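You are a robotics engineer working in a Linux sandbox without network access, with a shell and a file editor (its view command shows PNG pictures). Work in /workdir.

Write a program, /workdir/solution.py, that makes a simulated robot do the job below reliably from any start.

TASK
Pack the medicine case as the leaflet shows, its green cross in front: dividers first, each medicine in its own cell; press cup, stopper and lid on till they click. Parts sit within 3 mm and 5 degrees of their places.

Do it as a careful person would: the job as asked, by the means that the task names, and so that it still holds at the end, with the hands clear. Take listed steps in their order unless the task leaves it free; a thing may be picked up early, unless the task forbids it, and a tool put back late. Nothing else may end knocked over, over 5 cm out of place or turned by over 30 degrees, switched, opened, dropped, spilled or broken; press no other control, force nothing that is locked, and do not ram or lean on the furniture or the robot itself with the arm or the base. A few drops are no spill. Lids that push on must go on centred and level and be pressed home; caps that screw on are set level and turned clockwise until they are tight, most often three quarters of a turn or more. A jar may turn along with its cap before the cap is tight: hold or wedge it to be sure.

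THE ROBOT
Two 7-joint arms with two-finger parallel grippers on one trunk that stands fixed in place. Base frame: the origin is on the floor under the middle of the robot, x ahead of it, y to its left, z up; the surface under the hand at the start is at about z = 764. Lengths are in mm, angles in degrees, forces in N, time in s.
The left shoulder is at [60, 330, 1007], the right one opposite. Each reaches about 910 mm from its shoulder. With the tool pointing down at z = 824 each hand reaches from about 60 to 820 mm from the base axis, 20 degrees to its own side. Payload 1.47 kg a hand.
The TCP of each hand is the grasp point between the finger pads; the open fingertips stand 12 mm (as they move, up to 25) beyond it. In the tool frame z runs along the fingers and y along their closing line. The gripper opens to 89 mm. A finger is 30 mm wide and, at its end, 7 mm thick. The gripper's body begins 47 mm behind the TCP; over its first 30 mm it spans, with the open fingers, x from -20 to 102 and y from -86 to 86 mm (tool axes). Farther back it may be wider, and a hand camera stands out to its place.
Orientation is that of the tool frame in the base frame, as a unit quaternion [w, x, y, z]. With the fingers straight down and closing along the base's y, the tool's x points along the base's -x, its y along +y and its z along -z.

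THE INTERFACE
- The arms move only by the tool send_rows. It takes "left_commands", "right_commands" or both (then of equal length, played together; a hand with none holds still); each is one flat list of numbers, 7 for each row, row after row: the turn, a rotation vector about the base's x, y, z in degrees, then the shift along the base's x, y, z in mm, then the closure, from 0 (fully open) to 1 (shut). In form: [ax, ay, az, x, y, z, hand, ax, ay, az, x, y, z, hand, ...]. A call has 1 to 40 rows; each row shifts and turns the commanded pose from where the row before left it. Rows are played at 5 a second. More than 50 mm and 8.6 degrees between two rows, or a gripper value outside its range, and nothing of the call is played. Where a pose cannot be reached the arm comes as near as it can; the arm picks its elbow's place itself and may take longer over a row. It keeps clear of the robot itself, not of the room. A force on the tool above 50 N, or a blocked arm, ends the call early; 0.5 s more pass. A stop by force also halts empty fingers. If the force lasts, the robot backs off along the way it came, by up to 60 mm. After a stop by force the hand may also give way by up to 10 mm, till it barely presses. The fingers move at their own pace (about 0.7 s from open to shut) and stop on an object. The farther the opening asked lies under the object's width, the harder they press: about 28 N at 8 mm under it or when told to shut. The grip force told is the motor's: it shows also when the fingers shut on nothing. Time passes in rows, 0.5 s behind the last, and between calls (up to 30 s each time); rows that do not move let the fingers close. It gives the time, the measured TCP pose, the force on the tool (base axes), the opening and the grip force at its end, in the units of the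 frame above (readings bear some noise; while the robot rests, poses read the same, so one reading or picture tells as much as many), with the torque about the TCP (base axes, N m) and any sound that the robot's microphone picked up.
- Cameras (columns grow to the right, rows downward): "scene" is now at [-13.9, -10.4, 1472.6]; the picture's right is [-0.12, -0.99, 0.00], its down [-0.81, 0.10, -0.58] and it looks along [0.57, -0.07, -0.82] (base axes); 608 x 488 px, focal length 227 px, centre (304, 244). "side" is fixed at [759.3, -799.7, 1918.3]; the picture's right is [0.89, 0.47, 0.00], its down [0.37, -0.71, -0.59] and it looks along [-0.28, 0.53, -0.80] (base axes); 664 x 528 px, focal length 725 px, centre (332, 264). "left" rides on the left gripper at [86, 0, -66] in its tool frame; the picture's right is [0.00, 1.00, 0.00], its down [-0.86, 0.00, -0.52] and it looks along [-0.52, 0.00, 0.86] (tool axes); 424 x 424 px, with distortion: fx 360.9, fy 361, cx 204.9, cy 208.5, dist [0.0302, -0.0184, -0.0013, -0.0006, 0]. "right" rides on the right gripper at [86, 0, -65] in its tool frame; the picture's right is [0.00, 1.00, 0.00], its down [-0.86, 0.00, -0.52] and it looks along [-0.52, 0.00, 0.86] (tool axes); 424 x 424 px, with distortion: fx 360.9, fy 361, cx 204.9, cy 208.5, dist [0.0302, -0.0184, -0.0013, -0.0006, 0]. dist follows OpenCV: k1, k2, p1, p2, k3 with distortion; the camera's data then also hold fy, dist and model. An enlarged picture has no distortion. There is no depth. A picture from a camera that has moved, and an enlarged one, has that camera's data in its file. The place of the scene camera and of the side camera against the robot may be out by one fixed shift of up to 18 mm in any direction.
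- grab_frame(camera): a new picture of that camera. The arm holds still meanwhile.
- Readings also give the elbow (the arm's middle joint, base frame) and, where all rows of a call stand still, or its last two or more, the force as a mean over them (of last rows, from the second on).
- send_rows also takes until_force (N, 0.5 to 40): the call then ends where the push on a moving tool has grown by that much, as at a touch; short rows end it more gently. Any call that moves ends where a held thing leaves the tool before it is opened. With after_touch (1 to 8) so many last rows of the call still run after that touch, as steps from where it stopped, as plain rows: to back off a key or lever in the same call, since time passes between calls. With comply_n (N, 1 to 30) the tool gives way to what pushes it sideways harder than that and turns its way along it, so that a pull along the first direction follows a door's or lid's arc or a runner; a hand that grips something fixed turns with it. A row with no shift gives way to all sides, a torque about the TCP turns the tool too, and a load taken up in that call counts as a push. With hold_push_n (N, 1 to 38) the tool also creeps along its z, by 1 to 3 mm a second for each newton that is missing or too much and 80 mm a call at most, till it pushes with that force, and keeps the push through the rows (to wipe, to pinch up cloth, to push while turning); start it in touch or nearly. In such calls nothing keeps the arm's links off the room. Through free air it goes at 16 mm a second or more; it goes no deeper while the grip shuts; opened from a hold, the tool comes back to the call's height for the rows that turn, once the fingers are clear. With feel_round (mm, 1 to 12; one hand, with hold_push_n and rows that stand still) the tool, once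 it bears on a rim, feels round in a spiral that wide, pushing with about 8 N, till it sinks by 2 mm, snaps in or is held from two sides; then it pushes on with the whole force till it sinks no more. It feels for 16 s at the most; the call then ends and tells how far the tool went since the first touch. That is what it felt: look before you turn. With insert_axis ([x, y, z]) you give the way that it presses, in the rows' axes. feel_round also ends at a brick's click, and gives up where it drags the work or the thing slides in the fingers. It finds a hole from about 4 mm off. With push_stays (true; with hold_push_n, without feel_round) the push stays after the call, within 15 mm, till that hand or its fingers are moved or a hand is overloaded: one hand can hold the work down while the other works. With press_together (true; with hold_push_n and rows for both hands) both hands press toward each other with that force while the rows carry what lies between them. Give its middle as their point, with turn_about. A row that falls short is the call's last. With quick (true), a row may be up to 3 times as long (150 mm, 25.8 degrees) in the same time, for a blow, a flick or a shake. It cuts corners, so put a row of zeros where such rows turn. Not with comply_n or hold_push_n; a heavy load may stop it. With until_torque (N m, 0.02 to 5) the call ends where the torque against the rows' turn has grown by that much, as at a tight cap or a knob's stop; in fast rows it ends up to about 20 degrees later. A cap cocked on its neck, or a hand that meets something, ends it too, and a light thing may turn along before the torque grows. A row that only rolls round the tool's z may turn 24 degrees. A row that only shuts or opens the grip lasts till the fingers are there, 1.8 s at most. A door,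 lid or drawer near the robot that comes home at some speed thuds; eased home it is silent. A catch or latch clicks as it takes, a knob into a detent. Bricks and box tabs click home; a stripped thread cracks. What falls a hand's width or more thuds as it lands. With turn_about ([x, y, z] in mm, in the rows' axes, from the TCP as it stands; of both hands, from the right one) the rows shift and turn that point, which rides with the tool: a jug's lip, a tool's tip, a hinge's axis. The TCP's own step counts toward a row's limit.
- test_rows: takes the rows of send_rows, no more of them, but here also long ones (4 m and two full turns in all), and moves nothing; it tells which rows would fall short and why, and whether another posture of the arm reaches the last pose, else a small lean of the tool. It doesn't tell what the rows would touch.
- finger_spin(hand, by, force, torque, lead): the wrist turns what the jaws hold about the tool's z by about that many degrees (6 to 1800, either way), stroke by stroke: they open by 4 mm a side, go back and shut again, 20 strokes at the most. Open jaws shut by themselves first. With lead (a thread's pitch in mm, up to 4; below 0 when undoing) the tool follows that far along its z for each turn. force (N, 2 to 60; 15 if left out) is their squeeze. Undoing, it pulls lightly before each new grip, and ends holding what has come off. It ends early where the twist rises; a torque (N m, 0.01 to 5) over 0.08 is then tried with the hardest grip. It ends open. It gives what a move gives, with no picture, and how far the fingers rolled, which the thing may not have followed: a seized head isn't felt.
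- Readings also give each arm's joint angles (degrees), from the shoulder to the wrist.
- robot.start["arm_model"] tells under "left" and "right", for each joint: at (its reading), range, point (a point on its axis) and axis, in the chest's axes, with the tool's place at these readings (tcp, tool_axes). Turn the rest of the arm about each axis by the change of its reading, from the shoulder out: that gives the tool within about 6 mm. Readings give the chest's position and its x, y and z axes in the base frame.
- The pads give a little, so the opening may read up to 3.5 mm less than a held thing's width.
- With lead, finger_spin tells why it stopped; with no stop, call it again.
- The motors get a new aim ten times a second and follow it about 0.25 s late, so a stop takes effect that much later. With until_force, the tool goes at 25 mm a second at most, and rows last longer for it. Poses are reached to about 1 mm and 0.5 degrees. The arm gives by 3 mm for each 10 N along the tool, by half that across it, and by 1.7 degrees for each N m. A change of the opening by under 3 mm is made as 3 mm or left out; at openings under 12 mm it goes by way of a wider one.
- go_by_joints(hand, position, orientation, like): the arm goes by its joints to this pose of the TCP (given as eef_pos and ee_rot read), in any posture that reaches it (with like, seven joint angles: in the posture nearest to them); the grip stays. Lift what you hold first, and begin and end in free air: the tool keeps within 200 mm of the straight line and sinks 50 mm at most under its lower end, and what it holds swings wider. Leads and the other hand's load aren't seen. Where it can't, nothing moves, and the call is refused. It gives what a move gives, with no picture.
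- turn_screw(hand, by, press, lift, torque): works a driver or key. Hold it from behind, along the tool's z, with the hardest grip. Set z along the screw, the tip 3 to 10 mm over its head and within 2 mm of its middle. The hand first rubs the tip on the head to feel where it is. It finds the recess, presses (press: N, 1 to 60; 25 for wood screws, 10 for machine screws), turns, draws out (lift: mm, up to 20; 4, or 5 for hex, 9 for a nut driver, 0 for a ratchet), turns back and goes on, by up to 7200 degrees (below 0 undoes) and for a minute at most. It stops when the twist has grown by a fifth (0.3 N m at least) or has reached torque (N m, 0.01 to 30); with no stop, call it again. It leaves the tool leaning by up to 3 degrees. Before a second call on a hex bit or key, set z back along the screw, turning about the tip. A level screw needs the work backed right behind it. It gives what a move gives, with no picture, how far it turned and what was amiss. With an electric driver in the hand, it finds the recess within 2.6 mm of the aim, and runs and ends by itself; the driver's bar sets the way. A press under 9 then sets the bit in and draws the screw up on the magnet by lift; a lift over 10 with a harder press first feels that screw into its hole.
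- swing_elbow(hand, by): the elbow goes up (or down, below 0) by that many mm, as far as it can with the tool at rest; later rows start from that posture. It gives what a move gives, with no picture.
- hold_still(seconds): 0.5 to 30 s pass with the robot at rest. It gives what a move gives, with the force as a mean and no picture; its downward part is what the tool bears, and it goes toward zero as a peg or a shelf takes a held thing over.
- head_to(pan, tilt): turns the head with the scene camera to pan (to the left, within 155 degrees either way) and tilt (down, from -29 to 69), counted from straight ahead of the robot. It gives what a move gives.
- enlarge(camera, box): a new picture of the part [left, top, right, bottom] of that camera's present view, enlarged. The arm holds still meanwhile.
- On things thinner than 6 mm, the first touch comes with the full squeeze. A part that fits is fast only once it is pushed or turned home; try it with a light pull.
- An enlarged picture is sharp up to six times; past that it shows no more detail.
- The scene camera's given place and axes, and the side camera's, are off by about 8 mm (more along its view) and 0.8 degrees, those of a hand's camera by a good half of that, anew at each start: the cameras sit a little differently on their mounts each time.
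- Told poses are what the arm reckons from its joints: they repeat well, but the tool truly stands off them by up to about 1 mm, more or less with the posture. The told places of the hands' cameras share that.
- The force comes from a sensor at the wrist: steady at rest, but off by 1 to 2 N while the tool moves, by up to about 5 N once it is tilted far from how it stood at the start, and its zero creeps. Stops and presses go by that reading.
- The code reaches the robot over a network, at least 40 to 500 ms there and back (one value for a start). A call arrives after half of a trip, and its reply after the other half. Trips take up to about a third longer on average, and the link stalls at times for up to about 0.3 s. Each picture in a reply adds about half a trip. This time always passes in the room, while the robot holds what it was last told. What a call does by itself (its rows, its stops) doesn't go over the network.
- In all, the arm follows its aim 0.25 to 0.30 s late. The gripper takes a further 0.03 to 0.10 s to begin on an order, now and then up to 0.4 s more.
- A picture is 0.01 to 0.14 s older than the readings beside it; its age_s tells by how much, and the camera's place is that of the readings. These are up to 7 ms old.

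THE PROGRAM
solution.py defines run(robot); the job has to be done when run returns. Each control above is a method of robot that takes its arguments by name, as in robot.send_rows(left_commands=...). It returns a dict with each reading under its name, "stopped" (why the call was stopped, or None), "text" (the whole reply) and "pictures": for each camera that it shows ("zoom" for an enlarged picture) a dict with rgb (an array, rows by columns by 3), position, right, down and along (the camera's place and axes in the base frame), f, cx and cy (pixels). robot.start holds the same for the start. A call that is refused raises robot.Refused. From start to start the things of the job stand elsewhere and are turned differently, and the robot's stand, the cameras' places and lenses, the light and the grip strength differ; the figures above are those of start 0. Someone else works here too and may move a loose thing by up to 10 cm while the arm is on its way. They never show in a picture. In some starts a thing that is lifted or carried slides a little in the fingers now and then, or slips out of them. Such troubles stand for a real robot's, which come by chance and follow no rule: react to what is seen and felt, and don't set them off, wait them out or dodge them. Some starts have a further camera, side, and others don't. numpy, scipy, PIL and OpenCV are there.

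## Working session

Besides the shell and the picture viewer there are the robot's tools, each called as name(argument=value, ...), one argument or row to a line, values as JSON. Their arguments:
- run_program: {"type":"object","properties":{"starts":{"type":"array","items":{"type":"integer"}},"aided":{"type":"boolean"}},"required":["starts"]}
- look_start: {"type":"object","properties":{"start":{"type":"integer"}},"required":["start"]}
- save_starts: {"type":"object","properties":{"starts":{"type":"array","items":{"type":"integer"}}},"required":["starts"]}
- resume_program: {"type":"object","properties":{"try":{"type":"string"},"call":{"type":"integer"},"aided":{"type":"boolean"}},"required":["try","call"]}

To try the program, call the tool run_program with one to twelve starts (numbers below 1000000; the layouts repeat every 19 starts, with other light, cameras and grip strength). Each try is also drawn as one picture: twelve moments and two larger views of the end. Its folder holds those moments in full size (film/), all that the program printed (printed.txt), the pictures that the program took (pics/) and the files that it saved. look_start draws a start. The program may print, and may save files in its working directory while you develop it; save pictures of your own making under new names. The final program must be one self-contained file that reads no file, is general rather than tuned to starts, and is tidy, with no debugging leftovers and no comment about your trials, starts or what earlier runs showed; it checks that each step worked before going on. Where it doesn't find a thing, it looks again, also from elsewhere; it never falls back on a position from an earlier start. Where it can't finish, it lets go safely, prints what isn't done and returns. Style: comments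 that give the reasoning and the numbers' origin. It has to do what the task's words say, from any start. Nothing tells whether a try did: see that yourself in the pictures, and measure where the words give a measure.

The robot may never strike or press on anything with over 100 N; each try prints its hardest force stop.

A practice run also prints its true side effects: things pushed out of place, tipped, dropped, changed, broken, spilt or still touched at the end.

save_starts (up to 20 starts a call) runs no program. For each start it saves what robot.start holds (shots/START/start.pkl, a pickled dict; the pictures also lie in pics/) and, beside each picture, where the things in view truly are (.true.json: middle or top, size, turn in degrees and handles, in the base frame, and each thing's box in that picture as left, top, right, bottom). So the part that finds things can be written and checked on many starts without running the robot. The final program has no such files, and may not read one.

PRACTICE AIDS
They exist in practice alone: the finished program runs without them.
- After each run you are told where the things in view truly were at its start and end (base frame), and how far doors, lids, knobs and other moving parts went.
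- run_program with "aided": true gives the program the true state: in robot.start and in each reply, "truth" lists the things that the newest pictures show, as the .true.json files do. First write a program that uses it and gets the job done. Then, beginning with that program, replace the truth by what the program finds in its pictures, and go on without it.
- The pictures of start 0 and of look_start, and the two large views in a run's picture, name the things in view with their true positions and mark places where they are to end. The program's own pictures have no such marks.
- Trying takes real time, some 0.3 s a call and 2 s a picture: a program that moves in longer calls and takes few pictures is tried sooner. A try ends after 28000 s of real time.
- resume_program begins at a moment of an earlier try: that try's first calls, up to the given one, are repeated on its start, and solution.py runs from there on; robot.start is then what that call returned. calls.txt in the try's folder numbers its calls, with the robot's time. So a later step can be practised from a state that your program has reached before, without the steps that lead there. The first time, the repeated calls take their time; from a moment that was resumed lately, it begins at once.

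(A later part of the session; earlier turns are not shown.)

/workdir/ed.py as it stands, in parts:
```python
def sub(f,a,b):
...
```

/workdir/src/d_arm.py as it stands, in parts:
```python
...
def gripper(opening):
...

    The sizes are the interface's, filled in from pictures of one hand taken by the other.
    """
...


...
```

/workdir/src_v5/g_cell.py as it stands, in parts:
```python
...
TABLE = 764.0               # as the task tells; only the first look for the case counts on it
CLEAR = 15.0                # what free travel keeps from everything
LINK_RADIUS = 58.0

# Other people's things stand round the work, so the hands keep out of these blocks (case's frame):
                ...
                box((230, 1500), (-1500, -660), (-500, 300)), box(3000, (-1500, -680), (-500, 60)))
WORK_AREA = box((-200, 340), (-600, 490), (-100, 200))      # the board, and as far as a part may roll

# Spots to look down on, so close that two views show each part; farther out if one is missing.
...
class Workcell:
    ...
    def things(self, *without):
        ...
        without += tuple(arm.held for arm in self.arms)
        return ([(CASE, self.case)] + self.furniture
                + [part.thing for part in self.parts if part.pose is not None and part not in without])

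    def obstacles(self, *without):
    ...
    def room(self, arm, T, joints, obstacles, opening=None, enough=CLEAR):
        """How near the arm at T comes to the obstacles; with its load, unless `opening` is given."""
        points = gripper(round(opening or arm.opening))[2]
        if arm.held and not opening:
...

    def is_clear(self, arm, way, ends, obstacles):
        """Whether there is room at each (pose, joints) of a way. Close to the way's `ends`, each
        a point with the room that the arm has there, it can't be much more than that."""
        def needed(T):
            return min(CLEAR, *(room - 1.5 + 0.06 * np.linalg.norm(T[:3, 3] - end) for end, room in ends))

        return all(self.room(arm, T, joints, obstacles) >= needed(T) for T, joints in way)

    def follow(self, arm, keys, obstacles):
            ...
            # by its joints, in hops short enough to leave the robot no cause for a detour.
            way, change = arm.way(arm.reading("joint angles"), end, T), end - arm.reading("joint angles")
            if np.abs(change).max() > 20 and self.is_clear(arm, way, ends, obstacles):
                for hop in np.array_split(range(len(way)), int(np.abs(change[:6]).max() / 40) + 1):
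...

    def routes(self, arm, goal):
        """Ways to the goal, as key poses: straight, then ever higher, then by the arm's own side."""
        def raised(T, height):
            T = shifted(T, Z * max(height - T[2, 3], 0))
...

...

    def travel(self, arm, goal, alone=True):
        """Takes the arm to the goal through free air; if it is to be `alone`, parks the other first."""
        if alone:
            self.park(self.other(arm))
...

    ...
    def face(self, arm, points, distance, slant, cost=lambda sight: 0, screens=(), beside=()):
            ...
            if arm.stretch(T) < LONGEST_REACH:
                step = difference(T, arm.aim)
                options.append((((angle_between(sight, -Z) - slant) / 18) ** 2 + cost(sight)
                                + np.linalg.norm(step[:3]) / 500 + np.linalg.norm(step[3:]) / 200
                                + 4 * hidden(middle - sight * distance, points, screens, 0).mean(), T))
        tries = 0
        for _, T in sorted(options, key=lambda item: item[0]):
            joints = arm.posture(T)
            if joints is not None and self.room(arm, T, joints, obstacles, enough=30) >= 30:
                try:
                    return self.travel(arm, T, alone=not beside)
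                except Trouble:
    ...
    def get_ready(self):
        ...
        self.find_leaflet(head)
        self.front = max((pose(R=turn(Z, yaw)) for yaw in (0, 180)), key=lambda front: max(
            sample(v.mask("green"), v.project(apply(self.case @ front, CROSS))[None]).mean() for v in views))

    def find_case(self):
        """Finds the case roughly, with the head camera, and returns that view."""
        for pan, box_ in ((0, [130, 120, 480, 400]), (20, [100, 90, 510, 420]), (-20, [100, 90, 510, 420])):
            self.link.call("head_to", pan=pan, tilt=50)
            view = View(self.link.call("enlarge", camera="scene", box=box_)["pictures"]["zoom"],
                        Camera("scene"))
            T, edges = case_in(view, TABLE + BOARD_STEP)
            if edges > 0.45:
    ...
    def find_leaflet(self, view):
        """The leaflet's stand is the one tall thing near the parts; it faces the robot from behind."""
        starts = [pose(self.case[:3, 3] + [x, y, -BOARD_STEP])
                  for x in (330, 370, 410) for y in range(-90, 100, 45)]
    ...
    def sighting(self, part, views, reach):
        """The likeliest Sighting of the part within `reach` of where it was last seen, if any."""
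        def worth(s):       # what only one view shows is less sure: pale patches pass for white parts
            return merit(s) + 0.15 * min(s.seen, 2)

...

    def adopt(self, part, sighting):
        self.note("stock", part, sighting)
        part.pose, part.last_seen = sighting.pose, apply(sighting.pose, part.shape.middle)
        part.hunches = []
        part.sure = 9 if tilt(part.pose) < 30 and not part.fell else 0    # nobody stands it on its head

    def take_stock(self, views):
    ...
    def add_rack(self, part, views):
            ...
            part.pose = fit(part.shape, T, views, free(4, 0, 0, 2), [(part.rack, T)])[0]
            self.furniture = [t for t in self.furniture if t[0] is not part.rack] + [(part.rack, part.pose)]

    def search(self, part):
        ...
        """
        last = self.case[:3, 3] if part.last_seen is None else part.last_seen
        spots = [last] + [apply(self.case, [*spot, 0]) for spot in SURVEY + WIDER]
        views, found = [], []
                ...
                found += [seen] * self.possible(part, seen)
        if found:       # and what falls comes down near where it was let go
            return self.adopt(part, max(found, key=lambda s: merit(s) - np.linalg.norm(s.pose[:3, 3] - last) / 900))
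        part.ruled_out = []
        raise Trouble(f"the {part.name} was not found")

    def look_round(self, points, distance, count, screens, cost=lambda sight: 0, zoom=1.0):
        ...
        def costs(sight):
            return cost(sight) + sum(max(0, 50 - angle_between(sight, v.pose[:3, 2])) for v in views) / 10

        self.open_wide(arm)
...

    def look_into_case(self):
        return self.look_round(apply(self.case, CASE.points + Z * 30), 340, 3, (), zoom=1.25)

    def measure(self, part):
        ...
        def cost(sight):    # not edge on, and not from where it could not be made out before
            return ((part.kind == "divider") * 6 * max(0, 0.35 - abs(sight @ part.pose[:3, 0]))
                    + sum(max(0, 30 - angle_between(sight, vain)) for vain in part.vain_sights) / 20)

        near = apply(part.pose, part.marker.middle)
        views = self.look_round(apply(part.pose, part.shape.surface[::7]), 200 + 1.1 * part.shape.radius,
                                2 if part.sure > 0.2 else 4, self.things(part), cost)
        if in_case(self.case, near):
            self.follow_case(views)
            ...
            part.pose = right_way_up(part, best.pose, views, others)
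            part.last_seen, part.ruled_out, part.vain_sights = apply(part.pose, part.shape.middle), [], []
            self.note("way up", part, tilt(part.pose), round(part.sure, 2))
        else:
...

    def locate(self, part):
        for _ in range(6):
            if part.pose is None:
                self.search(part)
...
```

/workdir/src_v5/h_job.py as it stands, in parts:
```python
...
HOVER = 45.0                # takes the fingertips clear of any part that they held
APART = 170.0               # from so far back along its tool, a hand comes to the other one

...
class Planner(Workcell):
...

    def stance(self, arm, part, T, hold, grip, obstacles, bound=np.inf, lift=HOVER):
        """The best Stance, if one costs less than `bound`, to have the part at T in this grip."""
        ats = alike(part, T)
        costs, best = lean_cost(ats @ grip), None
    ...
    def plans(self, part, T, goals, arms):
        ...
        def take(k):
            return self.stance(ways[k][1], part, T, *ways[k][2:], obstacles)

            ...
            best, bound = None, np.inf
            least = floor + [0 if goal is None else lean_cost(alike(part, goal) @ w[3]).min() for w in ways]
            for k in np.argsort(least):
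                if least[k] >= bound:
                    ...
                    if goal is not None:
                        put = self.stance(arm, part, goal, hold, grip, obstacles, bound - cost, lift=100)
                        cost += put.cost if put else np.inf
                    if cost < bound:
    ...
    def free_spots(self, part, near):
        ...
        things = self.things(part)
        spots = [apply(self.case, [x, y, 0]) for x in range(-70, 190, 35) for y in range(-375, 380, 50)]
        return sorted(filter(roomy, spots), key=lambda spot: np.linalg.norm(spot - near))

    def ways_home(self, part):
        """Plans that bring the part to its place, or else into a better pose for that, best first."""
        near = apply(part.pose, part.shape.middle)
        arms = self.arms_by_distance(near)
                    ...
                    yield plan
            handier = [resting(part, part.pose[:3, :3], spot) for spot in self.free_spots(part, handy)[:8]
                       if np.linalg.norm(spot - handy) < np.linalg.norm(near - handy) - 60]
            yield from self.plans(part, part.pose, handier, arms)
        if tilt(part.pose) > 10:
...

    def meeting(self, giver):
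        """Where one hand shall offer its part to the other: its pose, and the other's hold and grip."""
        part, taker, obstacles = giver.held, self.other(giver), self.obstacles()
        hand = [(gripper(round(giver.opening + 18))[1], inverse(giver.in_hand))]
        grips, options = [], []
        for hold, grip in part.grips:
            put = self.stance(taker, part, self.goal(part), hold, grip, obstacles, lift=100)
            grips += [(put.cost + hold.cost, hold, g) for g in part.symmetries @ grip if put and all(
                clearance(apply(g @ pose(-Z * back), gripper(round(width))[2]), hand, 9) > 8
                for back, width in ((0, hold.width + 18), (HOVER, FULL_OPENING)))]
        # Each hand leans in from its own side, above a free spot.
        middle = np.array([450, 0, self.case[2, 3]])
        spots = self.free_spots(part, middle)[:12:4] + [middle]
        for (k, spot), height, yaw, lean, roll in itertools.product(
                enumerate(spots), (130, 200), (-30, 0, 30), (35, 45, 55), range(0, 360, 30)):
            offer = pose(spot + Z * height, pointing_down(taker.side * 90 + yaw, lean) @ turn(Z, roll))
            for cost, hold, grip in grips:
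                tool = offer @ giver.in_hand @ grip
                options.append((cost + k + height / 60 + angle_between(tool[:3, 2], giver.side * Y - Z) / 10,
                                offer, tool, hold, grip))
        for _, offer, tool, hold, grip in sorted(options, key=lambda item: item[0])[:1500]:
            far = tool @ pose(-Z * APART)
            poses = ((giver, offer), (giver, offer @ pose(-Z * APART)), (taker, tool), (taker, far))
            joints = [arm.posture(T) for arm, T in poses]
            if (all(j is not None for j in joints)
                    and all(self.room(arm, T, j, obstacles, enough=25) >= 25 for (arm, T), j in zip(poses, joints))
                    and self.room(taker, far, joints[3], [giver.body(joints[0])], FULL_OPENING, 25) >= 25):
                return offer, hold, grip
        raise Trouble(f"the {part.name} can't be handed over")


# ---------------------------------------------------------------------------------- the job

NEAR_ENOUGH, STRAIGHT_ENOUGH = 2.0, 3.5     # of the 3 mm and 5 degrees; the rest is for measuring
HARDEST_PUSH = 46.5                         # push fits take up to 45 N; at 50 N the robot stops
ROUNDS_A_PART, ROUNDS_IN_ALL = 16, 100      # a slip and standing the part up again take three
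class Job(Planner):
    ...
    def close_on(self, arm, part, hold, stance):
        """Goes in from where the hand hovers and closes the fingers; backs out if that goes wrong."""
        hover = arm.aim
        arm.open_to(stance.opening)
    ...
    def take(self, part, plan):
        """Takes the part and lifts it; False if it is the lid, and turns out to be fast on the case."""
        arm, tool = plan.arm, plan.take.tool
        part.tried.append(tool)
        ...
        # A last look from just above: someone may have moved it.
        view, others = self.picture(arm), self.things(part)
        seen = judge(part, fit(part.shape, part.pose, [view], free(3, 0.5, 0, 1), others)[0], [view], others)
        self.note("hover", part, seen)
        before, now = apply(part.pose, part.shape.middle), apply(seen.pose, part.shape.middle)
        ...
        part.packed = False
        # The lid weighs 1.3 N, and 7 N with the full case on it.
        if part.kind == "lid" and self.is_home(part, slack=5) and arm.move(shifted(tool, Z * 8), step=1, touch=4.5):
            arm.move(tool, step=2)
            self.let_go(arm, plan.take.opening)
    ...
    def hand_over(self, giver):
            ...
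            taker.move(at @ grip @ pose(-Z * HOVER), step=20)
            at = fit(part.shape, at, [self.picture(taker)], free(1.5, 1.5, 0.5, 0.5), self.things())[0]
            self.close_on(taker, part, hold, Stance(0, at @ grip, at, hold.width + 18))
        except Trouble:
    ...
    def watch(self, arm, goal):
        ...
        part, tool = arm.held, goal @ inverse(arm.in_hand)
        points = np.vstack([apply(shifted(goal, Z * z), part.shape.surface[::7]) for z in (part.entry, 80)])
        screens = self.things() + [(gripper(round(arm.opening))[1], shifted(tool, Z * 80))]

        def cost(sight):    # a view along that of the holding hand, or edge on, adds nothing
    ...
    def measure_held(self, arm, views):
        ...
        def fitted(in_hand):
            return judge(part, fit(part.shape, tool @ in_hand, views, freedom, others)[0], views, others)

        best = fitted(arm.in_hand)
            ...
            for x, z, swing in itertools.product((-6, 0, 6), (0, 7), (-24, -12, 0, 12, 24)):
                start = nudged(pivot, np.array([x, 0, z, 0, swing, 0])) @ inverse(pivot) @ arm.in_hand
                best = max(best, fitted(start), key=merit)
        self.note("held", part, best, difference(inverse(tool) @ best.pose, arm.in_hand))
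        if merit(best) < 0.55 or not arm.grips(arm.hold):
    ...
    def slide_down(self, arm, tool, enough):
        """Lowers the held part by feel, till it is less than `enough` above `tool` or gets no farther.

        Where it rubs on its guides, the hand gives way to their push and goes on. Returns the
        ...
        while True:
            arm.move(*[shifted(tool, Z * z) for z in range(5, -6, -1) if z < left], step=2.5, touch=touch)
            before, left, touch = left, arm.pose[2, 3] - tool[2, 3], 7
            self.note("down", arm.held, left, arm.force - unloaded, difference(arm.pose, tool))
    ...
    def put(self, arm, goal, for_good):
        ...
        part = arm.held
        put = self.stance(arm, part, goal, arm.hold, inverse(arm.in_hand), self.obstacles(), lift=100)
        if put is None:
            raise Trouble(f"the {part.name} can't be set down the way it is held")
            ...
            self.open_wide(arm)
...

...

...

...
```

```bash
cd /workdir; cat > /tmp/e6.py <<'E'
exec(open('/workdir/ed.py').read())
sub('d_arm',"filled in from pictures of one hand taken by the other.","filled in from the cameras' pictures of the hands.")
sub('g_cell','''CLEAR = 15.0                # what free travel keeps from everything
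LINK_RADIUS = 58.0
''','''CLEAR = 15.0                # what free travel keeps from everything; the arm model is good to 6 mm
LINK_RADIUS = 58.0          # half the thickness of the arm's links, and a little more
''')
sub('g_cell','''WORK_AREA = box((-200, 340), (-600, 490), (-100, 200))      # the board, and as far as a part may roll
''','''WORK_AREA = box((-200, 340), (-600, 490), (-100, 200))  # the board, and as far as a part may roll
''')
sub('g_cell','''        return ([(CASE, self.case)] + self.furniture
                + [part.thing for part in self.parts if part.pose is not None and part not in without])
''','''        parts = [part for part in self.parts if part.pose is not None and part not in without]
        return [(CASE, self.case)] + self.furniture + [part.thing for part in parts]
''')
sub('g_cell','''        """How near the arm at T comes to the obstacles; with its load, unless `opening` is given."""
''','''        """How near the arm at T comes to the obstacles, up to `enough`.

        Its load counts too, unless an `opening` is given.
        """
''')
sub('g_cell','''            return min(CLEAR, *(room - 1.5 + 0.06 * np.linalg.norm(T[:3, 3] - end) for end, room in ends))
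''','''            return min(CLEAR, *(room - 1.5 + 0.06 * np.linalg.norm(T[:3, 3] - end)
                                for end, room in ends))
''')
sub('g_cell','''            way, change = arm.way(arm.reading("joint angles"), end, T), end - arm.reading("joint angles")
''','''            start = arm.reading("joint angles")
            way, change = arm.way(start, end, T), end - start
''')
sub('g_cell','''        """Ways to the goal, as key poses: straight, then ever higher, then by the arm's own side."""
''','''        """Ways to the goal, as key poses: straight, ever higher, then by the arm's own side."""
''')
sub('g_cell','''        """Takes the arm to the goal through free air; if it is to be `alone`, parks the other first."""
''','''        """Takes the arm to the goal through free air; to be `alone`, it has the other parked."""
''')
sub('g_cell','''                step = difference(T, arm.aim)
                options.append((((angle_between(sight, -Z) - slant) / 18) ** 2 + cost(sight)
                                + np.linalg.norm(step[:3]) / 500 + np.linalg.norm(step[3:]) / 200
                                + 4 * hidden(middle - sight * distance, points, screens, 0).mean(), T))
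''','''                step = difference(T, arm.aim)
                screened = hidden(middle - sight * distance, points, screens, 0).mean()
                options.append((((angle_between(sight, -Z) - slant) / 18) ** 2 + cost(sight)
                                + np.linalg.norm(step[:3]) / 500 + np.linalg.norm(step[3:]) / 200
                                + 4 * screened, T))
''')
sub('g_cell','''        self.front = max((pose(R=turn(Z, yaw)) for yaw in (0, 180)), key=lambda front: max(
            sample(v.mask("green"), v.project(apply(self.case @ front, CROSS))[None]).mean() for v in views))
''','''        self.find_cross(views)

    def find_cross(self, views):
        """The leaflet shows the case with its green cross in front: finds which wall that is."""
        def greenness(front):
            points = apply(self.case @ front, CROSS)
            return max(sample(v.mask("green"), v.project(points)[None]).mean() for v in views)

        self.front = max((pose(R=turn(Z, yaw)) for yaw in (0, 180)), key=greenness)
''')
sub('g_cell','''        for pan, box_ in ((0, [130, 120, 480, 400]), (20, [100, 90, 510, 420]), (-20, [100, 90, 510, 420])):
            self.link.call("head_to", pan=pan, tilt=50)
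            view = View(self.link.call("enlarge", camera="scene", box=box_)["pictures"]["zoom"],
                        Camera("scene"))
''','''        narrow, wide = [130, 120, 480, 400], [100, 90, 510, 420]    # the table, in the head's view
        for pan, window in ((0, narrow), (20, wide), (-20, wide)):
            self.link.call("head_to", pan=pan, tilt=50)
            reply = self.link.call("enlarge", camera="scene", box=window)
            view = View(reply["pictures"]["zoom"], Camera("scene"))
''')
sub('g_cell','''        """The leaflet's stand is the one tall thing near the parts; it faces the robot from behind."""
''','''        """The leaflet is the one tall thing near the parts; it stands behind the board."""
''')
sub('g_cell','''                joints = arm.posture(T)
                if joints is not None and self.room(arm, T, joints, self.obstacles(), enough=50) >= 50:
                    self.travel(arm, T)
''','''                if self.fits(arm, T, self.obstacles(), 50):
                    self.travel(arm, T)
''')
sub('g_cell','''            joints = arm.posture(T)
            if joints is not None and self.room(arm, T, joints, obstacles, enough=30) >= 30:
''','''            if self.fits(arm, T, obstacles, 30):
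''')
sub('g_cell','''    def is_clear(self, arm, way, ends, obstacles):
''','''    def fits(self, arm, T, obstacles, room):
        """Whether the arm reaches T at ease, and has that much room there."""
        joints = arm.posture(T)
        return joints is not None and self.room(arm, T, joints, obstacles, enough=room) >= room

    def is_clear(self, arm, way, ends, obstacles):
''')
sub('g_cell','''        def worth(s):       # what only one view shows is less sure: pale patches pass for white parts
''','''        def worth(s):       # what only one view shows is less sure
''')
sub('g_cell','''        part.sure = 9 if tilt(part.pose) < 30 and not part.fell else 0    # nobody stands it on its head
''','''        # Only a fall stands a part on its head.
        part.sure = 9 if tilt(part.pose) < 30 and not part.fell else 0
''')
sub('g_cell','''            self.furniture = [t for t in self.furniture if t[0] is not part.rack] + [(part.rack, part.pose)]
''','''            self.furniture = [thing for thing in self.furniture if thing[0] is not part.rack]
            self.furniture.append((part.rack, part.pose))
''')
sub('g_cell','''        if found:       # and what falls comes down near where it was let go
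            return self.adopt(part, max(found, key=lambda s: merit(s) - np.linalg.norm(s.pose[:3, 3] - last) / 900))
        part.ruled_out = []
        raise Trouble(f"the {part.name} was not found")
''','''        if not found:
            part.ruled_out = []
            raise Trouble(f"the {part.name} was not found")
        self.adopt(part, max(found, key=promise))
''')
sub('g_cell','''        last = self.case[:3, 3] if part.last_seen is None else part.last_seen
''','''        def promise(sighting):      # what falls comes down near where it was let go
            return merit(sighting) - np.linalg.norm(sighting.pose[:3, 3] - last) / 900

        last = self.case[:3, 3] if part.last_seen is None else part.last_seen
''')
sub('g_cell','''            return cost(sight) + sum(max(0, 50 - angle_between(sight, v.pose[:3, 2])) for v in views) / 10
''','''            overlap = sum(max(0, 50 - angle_between(sight, view.pose[:3, 2])) for view in views)
            return cost(sight) + overlap / 10
''')
sub('g_cell','''            return ((part.kind == "divider") * 6 * max(0, 0.35 - abs(sight @ part.pose[:3, 0]))
                    + sum(max(0, 30 - angle_between(sight, vain)) for vain in part.vain_sights) / 20)

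        near = apply(part.pose, part.marker.middle)
        views = self.look_round(apply(part.pose, part.shape.surface[::7]), 200 + 1.1 * part.shape.radius,
                                2 if part.sure > 0.2 else 4, self.things(part), cost)
''','''            overlap = sum(max(0, 30 - angle_between(sight, vain)) for vain in part.vain_sights)
            return ((part.kind == "divider") * 6 * max(0, 0.35 - abs(sight @ part.pose[:3, 0]))
                    + overlap / 20)

        near = apply(part.pose, part.marker.middle)
        points, distance = apply(part.pose, part.shape.surface[::7]), 200 + 1.1 * part.shape.radius
        sides = 2 if part.sure > 0.2 else 4
        views = self.look_round(points, distance, sides, self.things(part), cost)
''')
sub('g_cell','''            part.last_seen, part.ruled_out, part.vain_sights = apply(part.pose, part.shape.middle), [], []
''','''            part.last_seen = apply(part.pose, part.shape.middle)
            part.ruled_out, part.vain_sights = [], []
''')
sub('g_cell','''    def locate(self, part):
''','''    def locate(self, part):
        """Measures the part, and searches for it whenever it is not where it was thought to be."""
''')
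sub('g_cell','''    def adopt(self, part, sighting):
''','''    def adopt(self, part, sighting):
        """Takes the sighting for the part's pose, until it has been measured from close by."""
''')
sub('g_cell','''    def look_into_case(self):
''','''    def look_into_case(self):
        """Views from three sides, each just wide enough for the filled case."""
''')
# ---- job
sub('h_job','''            least = floor + [0 if goal is None else lean_cost(alike(part, goal) @ w[3]).min() for w in ways]
''','''            least = floor + [0 if goal is None else lean_cost(alike(part, goal) @ grip).min()
                             for *_, grip in ways]
''')
sub('h_job','''                        put = self.stance(arm, part, goal, hold, grip, obstacles, bound - cost, lift=100)
''','''                        put = self.stance(arm, part, goal, hold, grip, obstacles, CARRY,
                                          bound - cost)
''')
sub('h_job','''    def stance(self, arm, part, T, hold, grip, obstacles, bound=np.inf, lift=HOVER):
        """The best Stance, if one costs less than `bound`, to have the part at T in this grip."""
''','''    def stance(self, arm, part, T, hold, grip, obstacles, lift, bound=np.inf):
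        """The best Stance to have the part at T in this grip, if one costs less than `bound`.

        The arm must also reach the pose that lies `lift` above it.
        """
''')
sub('h_job',"*ways[k][2:], obstacles)","*ways[k][2:], obstacles, HOVER)")
sub('h_job',"hold, grip, obstacles, lift=100)\n            grips","hold, grip, obstacles, CARRY)\n            grips")
sub('h_job','''        put = self.stance(arm, part, goal, arm.hold, inverse(arm.in_hand), self.obstacles(), lift=100)
''','''        put = self.stance(arm, part, goal, arm.hold, inverse(arm.in_hand), self.obstacles(), CARRY)
''')
sub('h_job','''APART = 170.0 ''','''CARRY = 100.0               # takes a held part clear of the tallest medicine, which is 77 mm
APART = 170.0 ''')
sub('h_job','''        spots = [apply(self.case, [x, y, 0]) for x in range(-70, 190, 35) for y in range(-375, 380, 50)]
''','''        spots = [apply(self.case, [x, y, 0])
                 for x in range(-70, 190, 35) for y in range(-375, 380, 50)]
''')
sub('h_job','''        """Plans that bring the part to its place, or else into a better pose for that, best first."""
''','''        """Plans that bring the part to its place, or into a better pose for that; best first.

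        A fallen part is stood up on a free spot, unless it can go home with little lean. Failing
        that it is laid on its side, brought nearer, or handed to the other hand.
        """
''')
sub('h_job','''            handier = [resting(part, part.pose[:3, :3], spot) for spot in self.free_spots(part, handy)[:8]
''','''            handier = [resting(part, part.pose[:3, :3], spot)
                       for spot in self.free_spots(part, handy)[:8]
''')
between('h_job','    def meeting(self, giver):','# ---------------------------------------------------------------------------------- the job','''    def meeting(self, giver):
        """Where a hand shall offer its part: its pose, and the other hand's hold and grip."""
        def misses_giver(hold, grip):
            return all(clearance(apply(grip @ pose(-Z * back), gripper(round(width))[2]), hand, 9) > 8
                       for back, width in ((0, hold.width + 18), (HOVER, FULL_OPENING)))

        part, taker, obstacles = giver.held, self.other(giver), self.obstacles()
        hand = [(gripper(round(giver.opening + 18))[1], inverse(giver.in_hand))]
        grips, options = [], []
        for hold, grip in part.grips:
            put = self.stance(taker, part, self.goal(part), hold, grip, obstacles, CARRY)
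            grips += [(put.cost + hold.cost, hold, turned) for turned in part.symmetries @ grip
                      if put and misses_giver(hold, turned)]
        # Each hand leans in from its own side, above a free spot.
        middle = np.array([450, 0, self.case[2, 3]])
        spots = self.free_spots(part, middle)[:12:4] + [middle]
        for (k, spot), height, yaw, lean, roll in itertools.product(
                enumerate(spots), (130, 200), (-30, 0, 30), (35, 45, 55), range(0, 360, 30)):
            R = pointing_down(taker.side * 90 + yaw, lean) @ turn(Z, roll)
            offer = pose(spot + Z * height, R)
            for cost, hold, grip in grips:
                tool = offer @ giver.in_hand @ grip
                askew = angle_between(tool[:3, 2], giver.side * Y - Z)
                options.append((cost + k + height / 60 + askew / 10, offer, tool, hold, grip))
        for _, offer, tool, hold, grip in sorted(options, key=lambda item: item[0])[:1500]:
            far = tool @ pose(-Z * APART)
            poses = ((giver, offer), (giver, offer @ pose(-Z * APART)), (taker, tool), (taker, far))
            if all(self.fits(arm, T, obstacles, 25) for arm, T in poses):
                body = giver.body(giver.posture(offer))
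                if self.room(taker, far, taker.posture(far), [body], FULL_OPENING, 25) >= 25:
                    return offer, hold, grip
        raise Trouble(f"the {part.name} can't be handed over")


''')
sub('h_job','''        def misses_giver(hold, grip):
            return all(clearance(apply(grip @ pose(-Z * back), gripper(round(width))[2]), hand, 9) > 8
                       for back, width in ((0, hold.width + 18), (HOVER, FULL_OPENING)))
''','''        def misses_giver(hold, grip):
            stages = ((grip, hold.width + 18), (grip @ pose(-Z * HOVER), FULL_OPENING))
            return all(clearance(apply(T, gripper(round(width))[2]), hand, 9) > 8
                       for T, width in stages)
''')
sub('h_job','''        """Goes in from where the hand hovers and closes the fingers; backs out if that goes wrong."""
''','''        """Goes in from where the hand hovers and closes the fingers; backs out if that fails."""
''')
sub('h_job','''        """Takes the part and lifts it; False if it is the lid, and turns out to be fast on the case."""
''','''        """Takes the part and lifts it; False if it is the lid, and proves fast on the case."""
''')
sub('h_job','''        view, others = self.picture(arm), self.things(part)
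        seen = judge(part, fit(part.shape, part.pose, [view], free(3, 0.5, 0, 1), others)[0], [view], others)
''','''        view = self.picture(arm)
        seen = refit(part, part.pose, [view], free(3, 0.5, 0, 1), self.things(part))
''')
sub('h_job','''        # The lid weighs 1.3 N, and 7 N with the full case on it.
        if part.kind == "lid" and self.is_home(part, slack=5) and arm.move(shifted(tool, Z * 8), step=1, touch=4.5):
''','''        # The lid weighs 1.3 N, and 7 N with the full case hanging on it: a light pull tells.
        if (part.kind == "lid" and self.is_home(part, slack=5)
                and arm.move(shifted(tool, Z * 8), step=1, touch=4.5)):
''')
sub('h_job','''            at = fit(part.shape, at, [self.picture(taker)], free(1.5, 1.5, 0.5, 0.5), self.things())[0]
''','''            view = self.picture(taker)
            at = fit(part.shape, at, [view], free(1.5, 1.5, 0.5, 0.5), self.things())[0]
''')
sub('h_job','''        points = np.vstack([apply(shifted(goal, Z * z), part.shape.surface[::7]) for z in (part.entry, 80)])
''','''        points = np.vstack([apply(shifted(goal, Z * z), part.shape.surface[::7])
                            for z in (part.entry, 80)])
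''')
sub('h_job','''            return judge(part, fit(part.shape, tool @ in_hand, views, freedom, others)[0], views, others)
''','''            return refit(part, tool @ in_hand, views, freedom, others)
''')
sub('h_job','''                start = nudged(pivot, np.array([x, 0, z, 0, swing, 0])) @ inverse(pivot) @ arm.in_hand
                best = max(best, fitted(start), key=merit)
''','''                slip = nudged(pivot, np.array([x, 0, z, 0, swing, 0])) @ inverse(pivot)
                best = max(best, fitted(slip @ arm.in_hand), key=merit)
''')
sub('h_job','''        """Lowers the held part by feel, till it is less than `enough` above `tool` or gets no farther.
''','''        """Lowers the held part by feel, till it is within `enough` of `tool` or gets no farther.
''')
sub('h_job','''            arm.move(*[shifted(tool, Z * z) for z in range(5, -6, -1) if z < left], step=2.5, touch=touch)
''','''            way = [shifted(tool, Z * z) for z in range(5, -6, -1) if z < left]
            arm.move(*way, step=2.5, touch=touch)
''')
sub('h_job','''            part.clicked = part.clicks and self.link.clicks > clicks    # it may come as the fingers open
''','''            # The click may come only as the fingers open.
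            part.clicked = part.clicks and self.link.clicks > clicks
''')
sub('h_job','''        """Pushes harder and harder, till a click, `most` N or the height `lowest`; returns the push.
''','''        """Pushes ever harder, till a click, `most` N or the height `lowest`; returns the push.
''')
sub('h_job','''            turns = [pointing_down(yaw) for yaw in range(0, 360, 45)]
            for R in sorted(turns, key=lambda R: np.linalg.norm(turn_vector(R @ arm.aim[:3, :3].T))):
                tools = [pose(point + Z * fingertip(0), R) for point in points]
                postures = [arm.posture(T, margin=0.6) for T in tools + [shifted(tools[0], Z * rise)]]
''','''            turns, back = [pointing_down(yaw) for yaw in range(0, 360, 45)], arm.aim[:3, :3].T
            for R in sorted(turns, key=lambda R: np.linalg.norm(turn_vector(R @ back))):
                tools = [pose(point + Z * fingertip(0), R) for point in points]
                above = shifted(tools[0], Z * rise)
                postures = [arm.posture(T, margin=0.6) for T in tools + [above]]
''')
sub('h_job','''                    self.travel(arm, shifted(tools[0], Z * rise))
''','''                    self.travel(arm, above)
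''')
sub('h_job','''    def press_with_fingertips(self, part):
''','''    def press_with_fingertips(self, part):
        """Presses on the part's top with shut fingers, which can push harder than a grip holds."""
''')
sub('h_job','''        near = 4.5 if part.kind == "divider" or part.clicks else min(NEAR_ENOUGH + 0.1 * len(part.tried), 2.7)
''','''        held_true = part.kind == "divider" or part.clicks
        near = 4.5 if held_true else min(NEAR_ENOUGH + 0.1 * len(part.tried), 2.7)
''')
sub('h_job','''        """Sets the held part down by feel, as it is held: on a free spot if there is a way to one."""
''','''        """Sets the held part down by feel, as it is held; on a free spot if one can be reached."""
''')
sub('h_job','''            joints = arm.posture(above)
            if joints is not None and self.room(arm, above, joints, self.obstacles()) >= CLEAR:
''','''            if self.fits(arm, above, self.obstacles(), CLEAR):
''')
sub('h_job','''        plan = next(self.plans(part, part.pose, spots[:14], self.arms_by_distance(part.last_seen)), None)
''','''        arms = self.arms_by_distance(part.last_seen)
        plan = next(self.plans(part, part.pose, spots[:14], arms), None)
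''')
E
python3 /tmp/e6.py; python3 final.py /tmp/after.py;  awk 'length>100{print FNR": "$0}' /tmp/after.py;  (OMP_NUM_THREADS=1 python3 replay.py /tmp/after.py runs/018_start82 /tmp/r82b.txt & OMP_NUM_THREADS=1 python3 replay.py /tmp/after.py runs/019_start111 /tmp/r111b.txt; wait); cmp /tmp/r82a.txt /tmp/r82b.txt; cmp /tmp/r111a.txt /tmp/r111b.txt; diff /tmp/r82a.txt /tmp/r82b.txt | wc -l;  diff /tmp/r111a.txt /tmp/r111b.txt | wc -l
```

```text
2312 lines
tablet tube: the tablet tube is not where it was
The case is packed and shut.
replayed 627 of 627 in 174 s
tablet tube: the tablet tube is not to be seen in the fingers
gauze: the gauze could not be measured
replayed 727 of 727 in 263 s
0
0
```

```bash
cd /workdir; cat >> src/z_harness.py <<'E'
_pack = Job.pack
def _new_pack(self):
    try: _pack(self)
    except Trouble: raise
    except Exception:
        print(_tb.format_exc()[-700:]); raise
Job.pack = _new_pack
E
cat > /tmp/c1.py <<'E'
_CHAOS.update(rate=0.33, divider=0.12, lid=0.7, most=5, seed=2)
_LIMIT[0]=3200
E
./build.sh src/z_chaos.py /tmp/c1.py
```

```text
2424 solution.py
```

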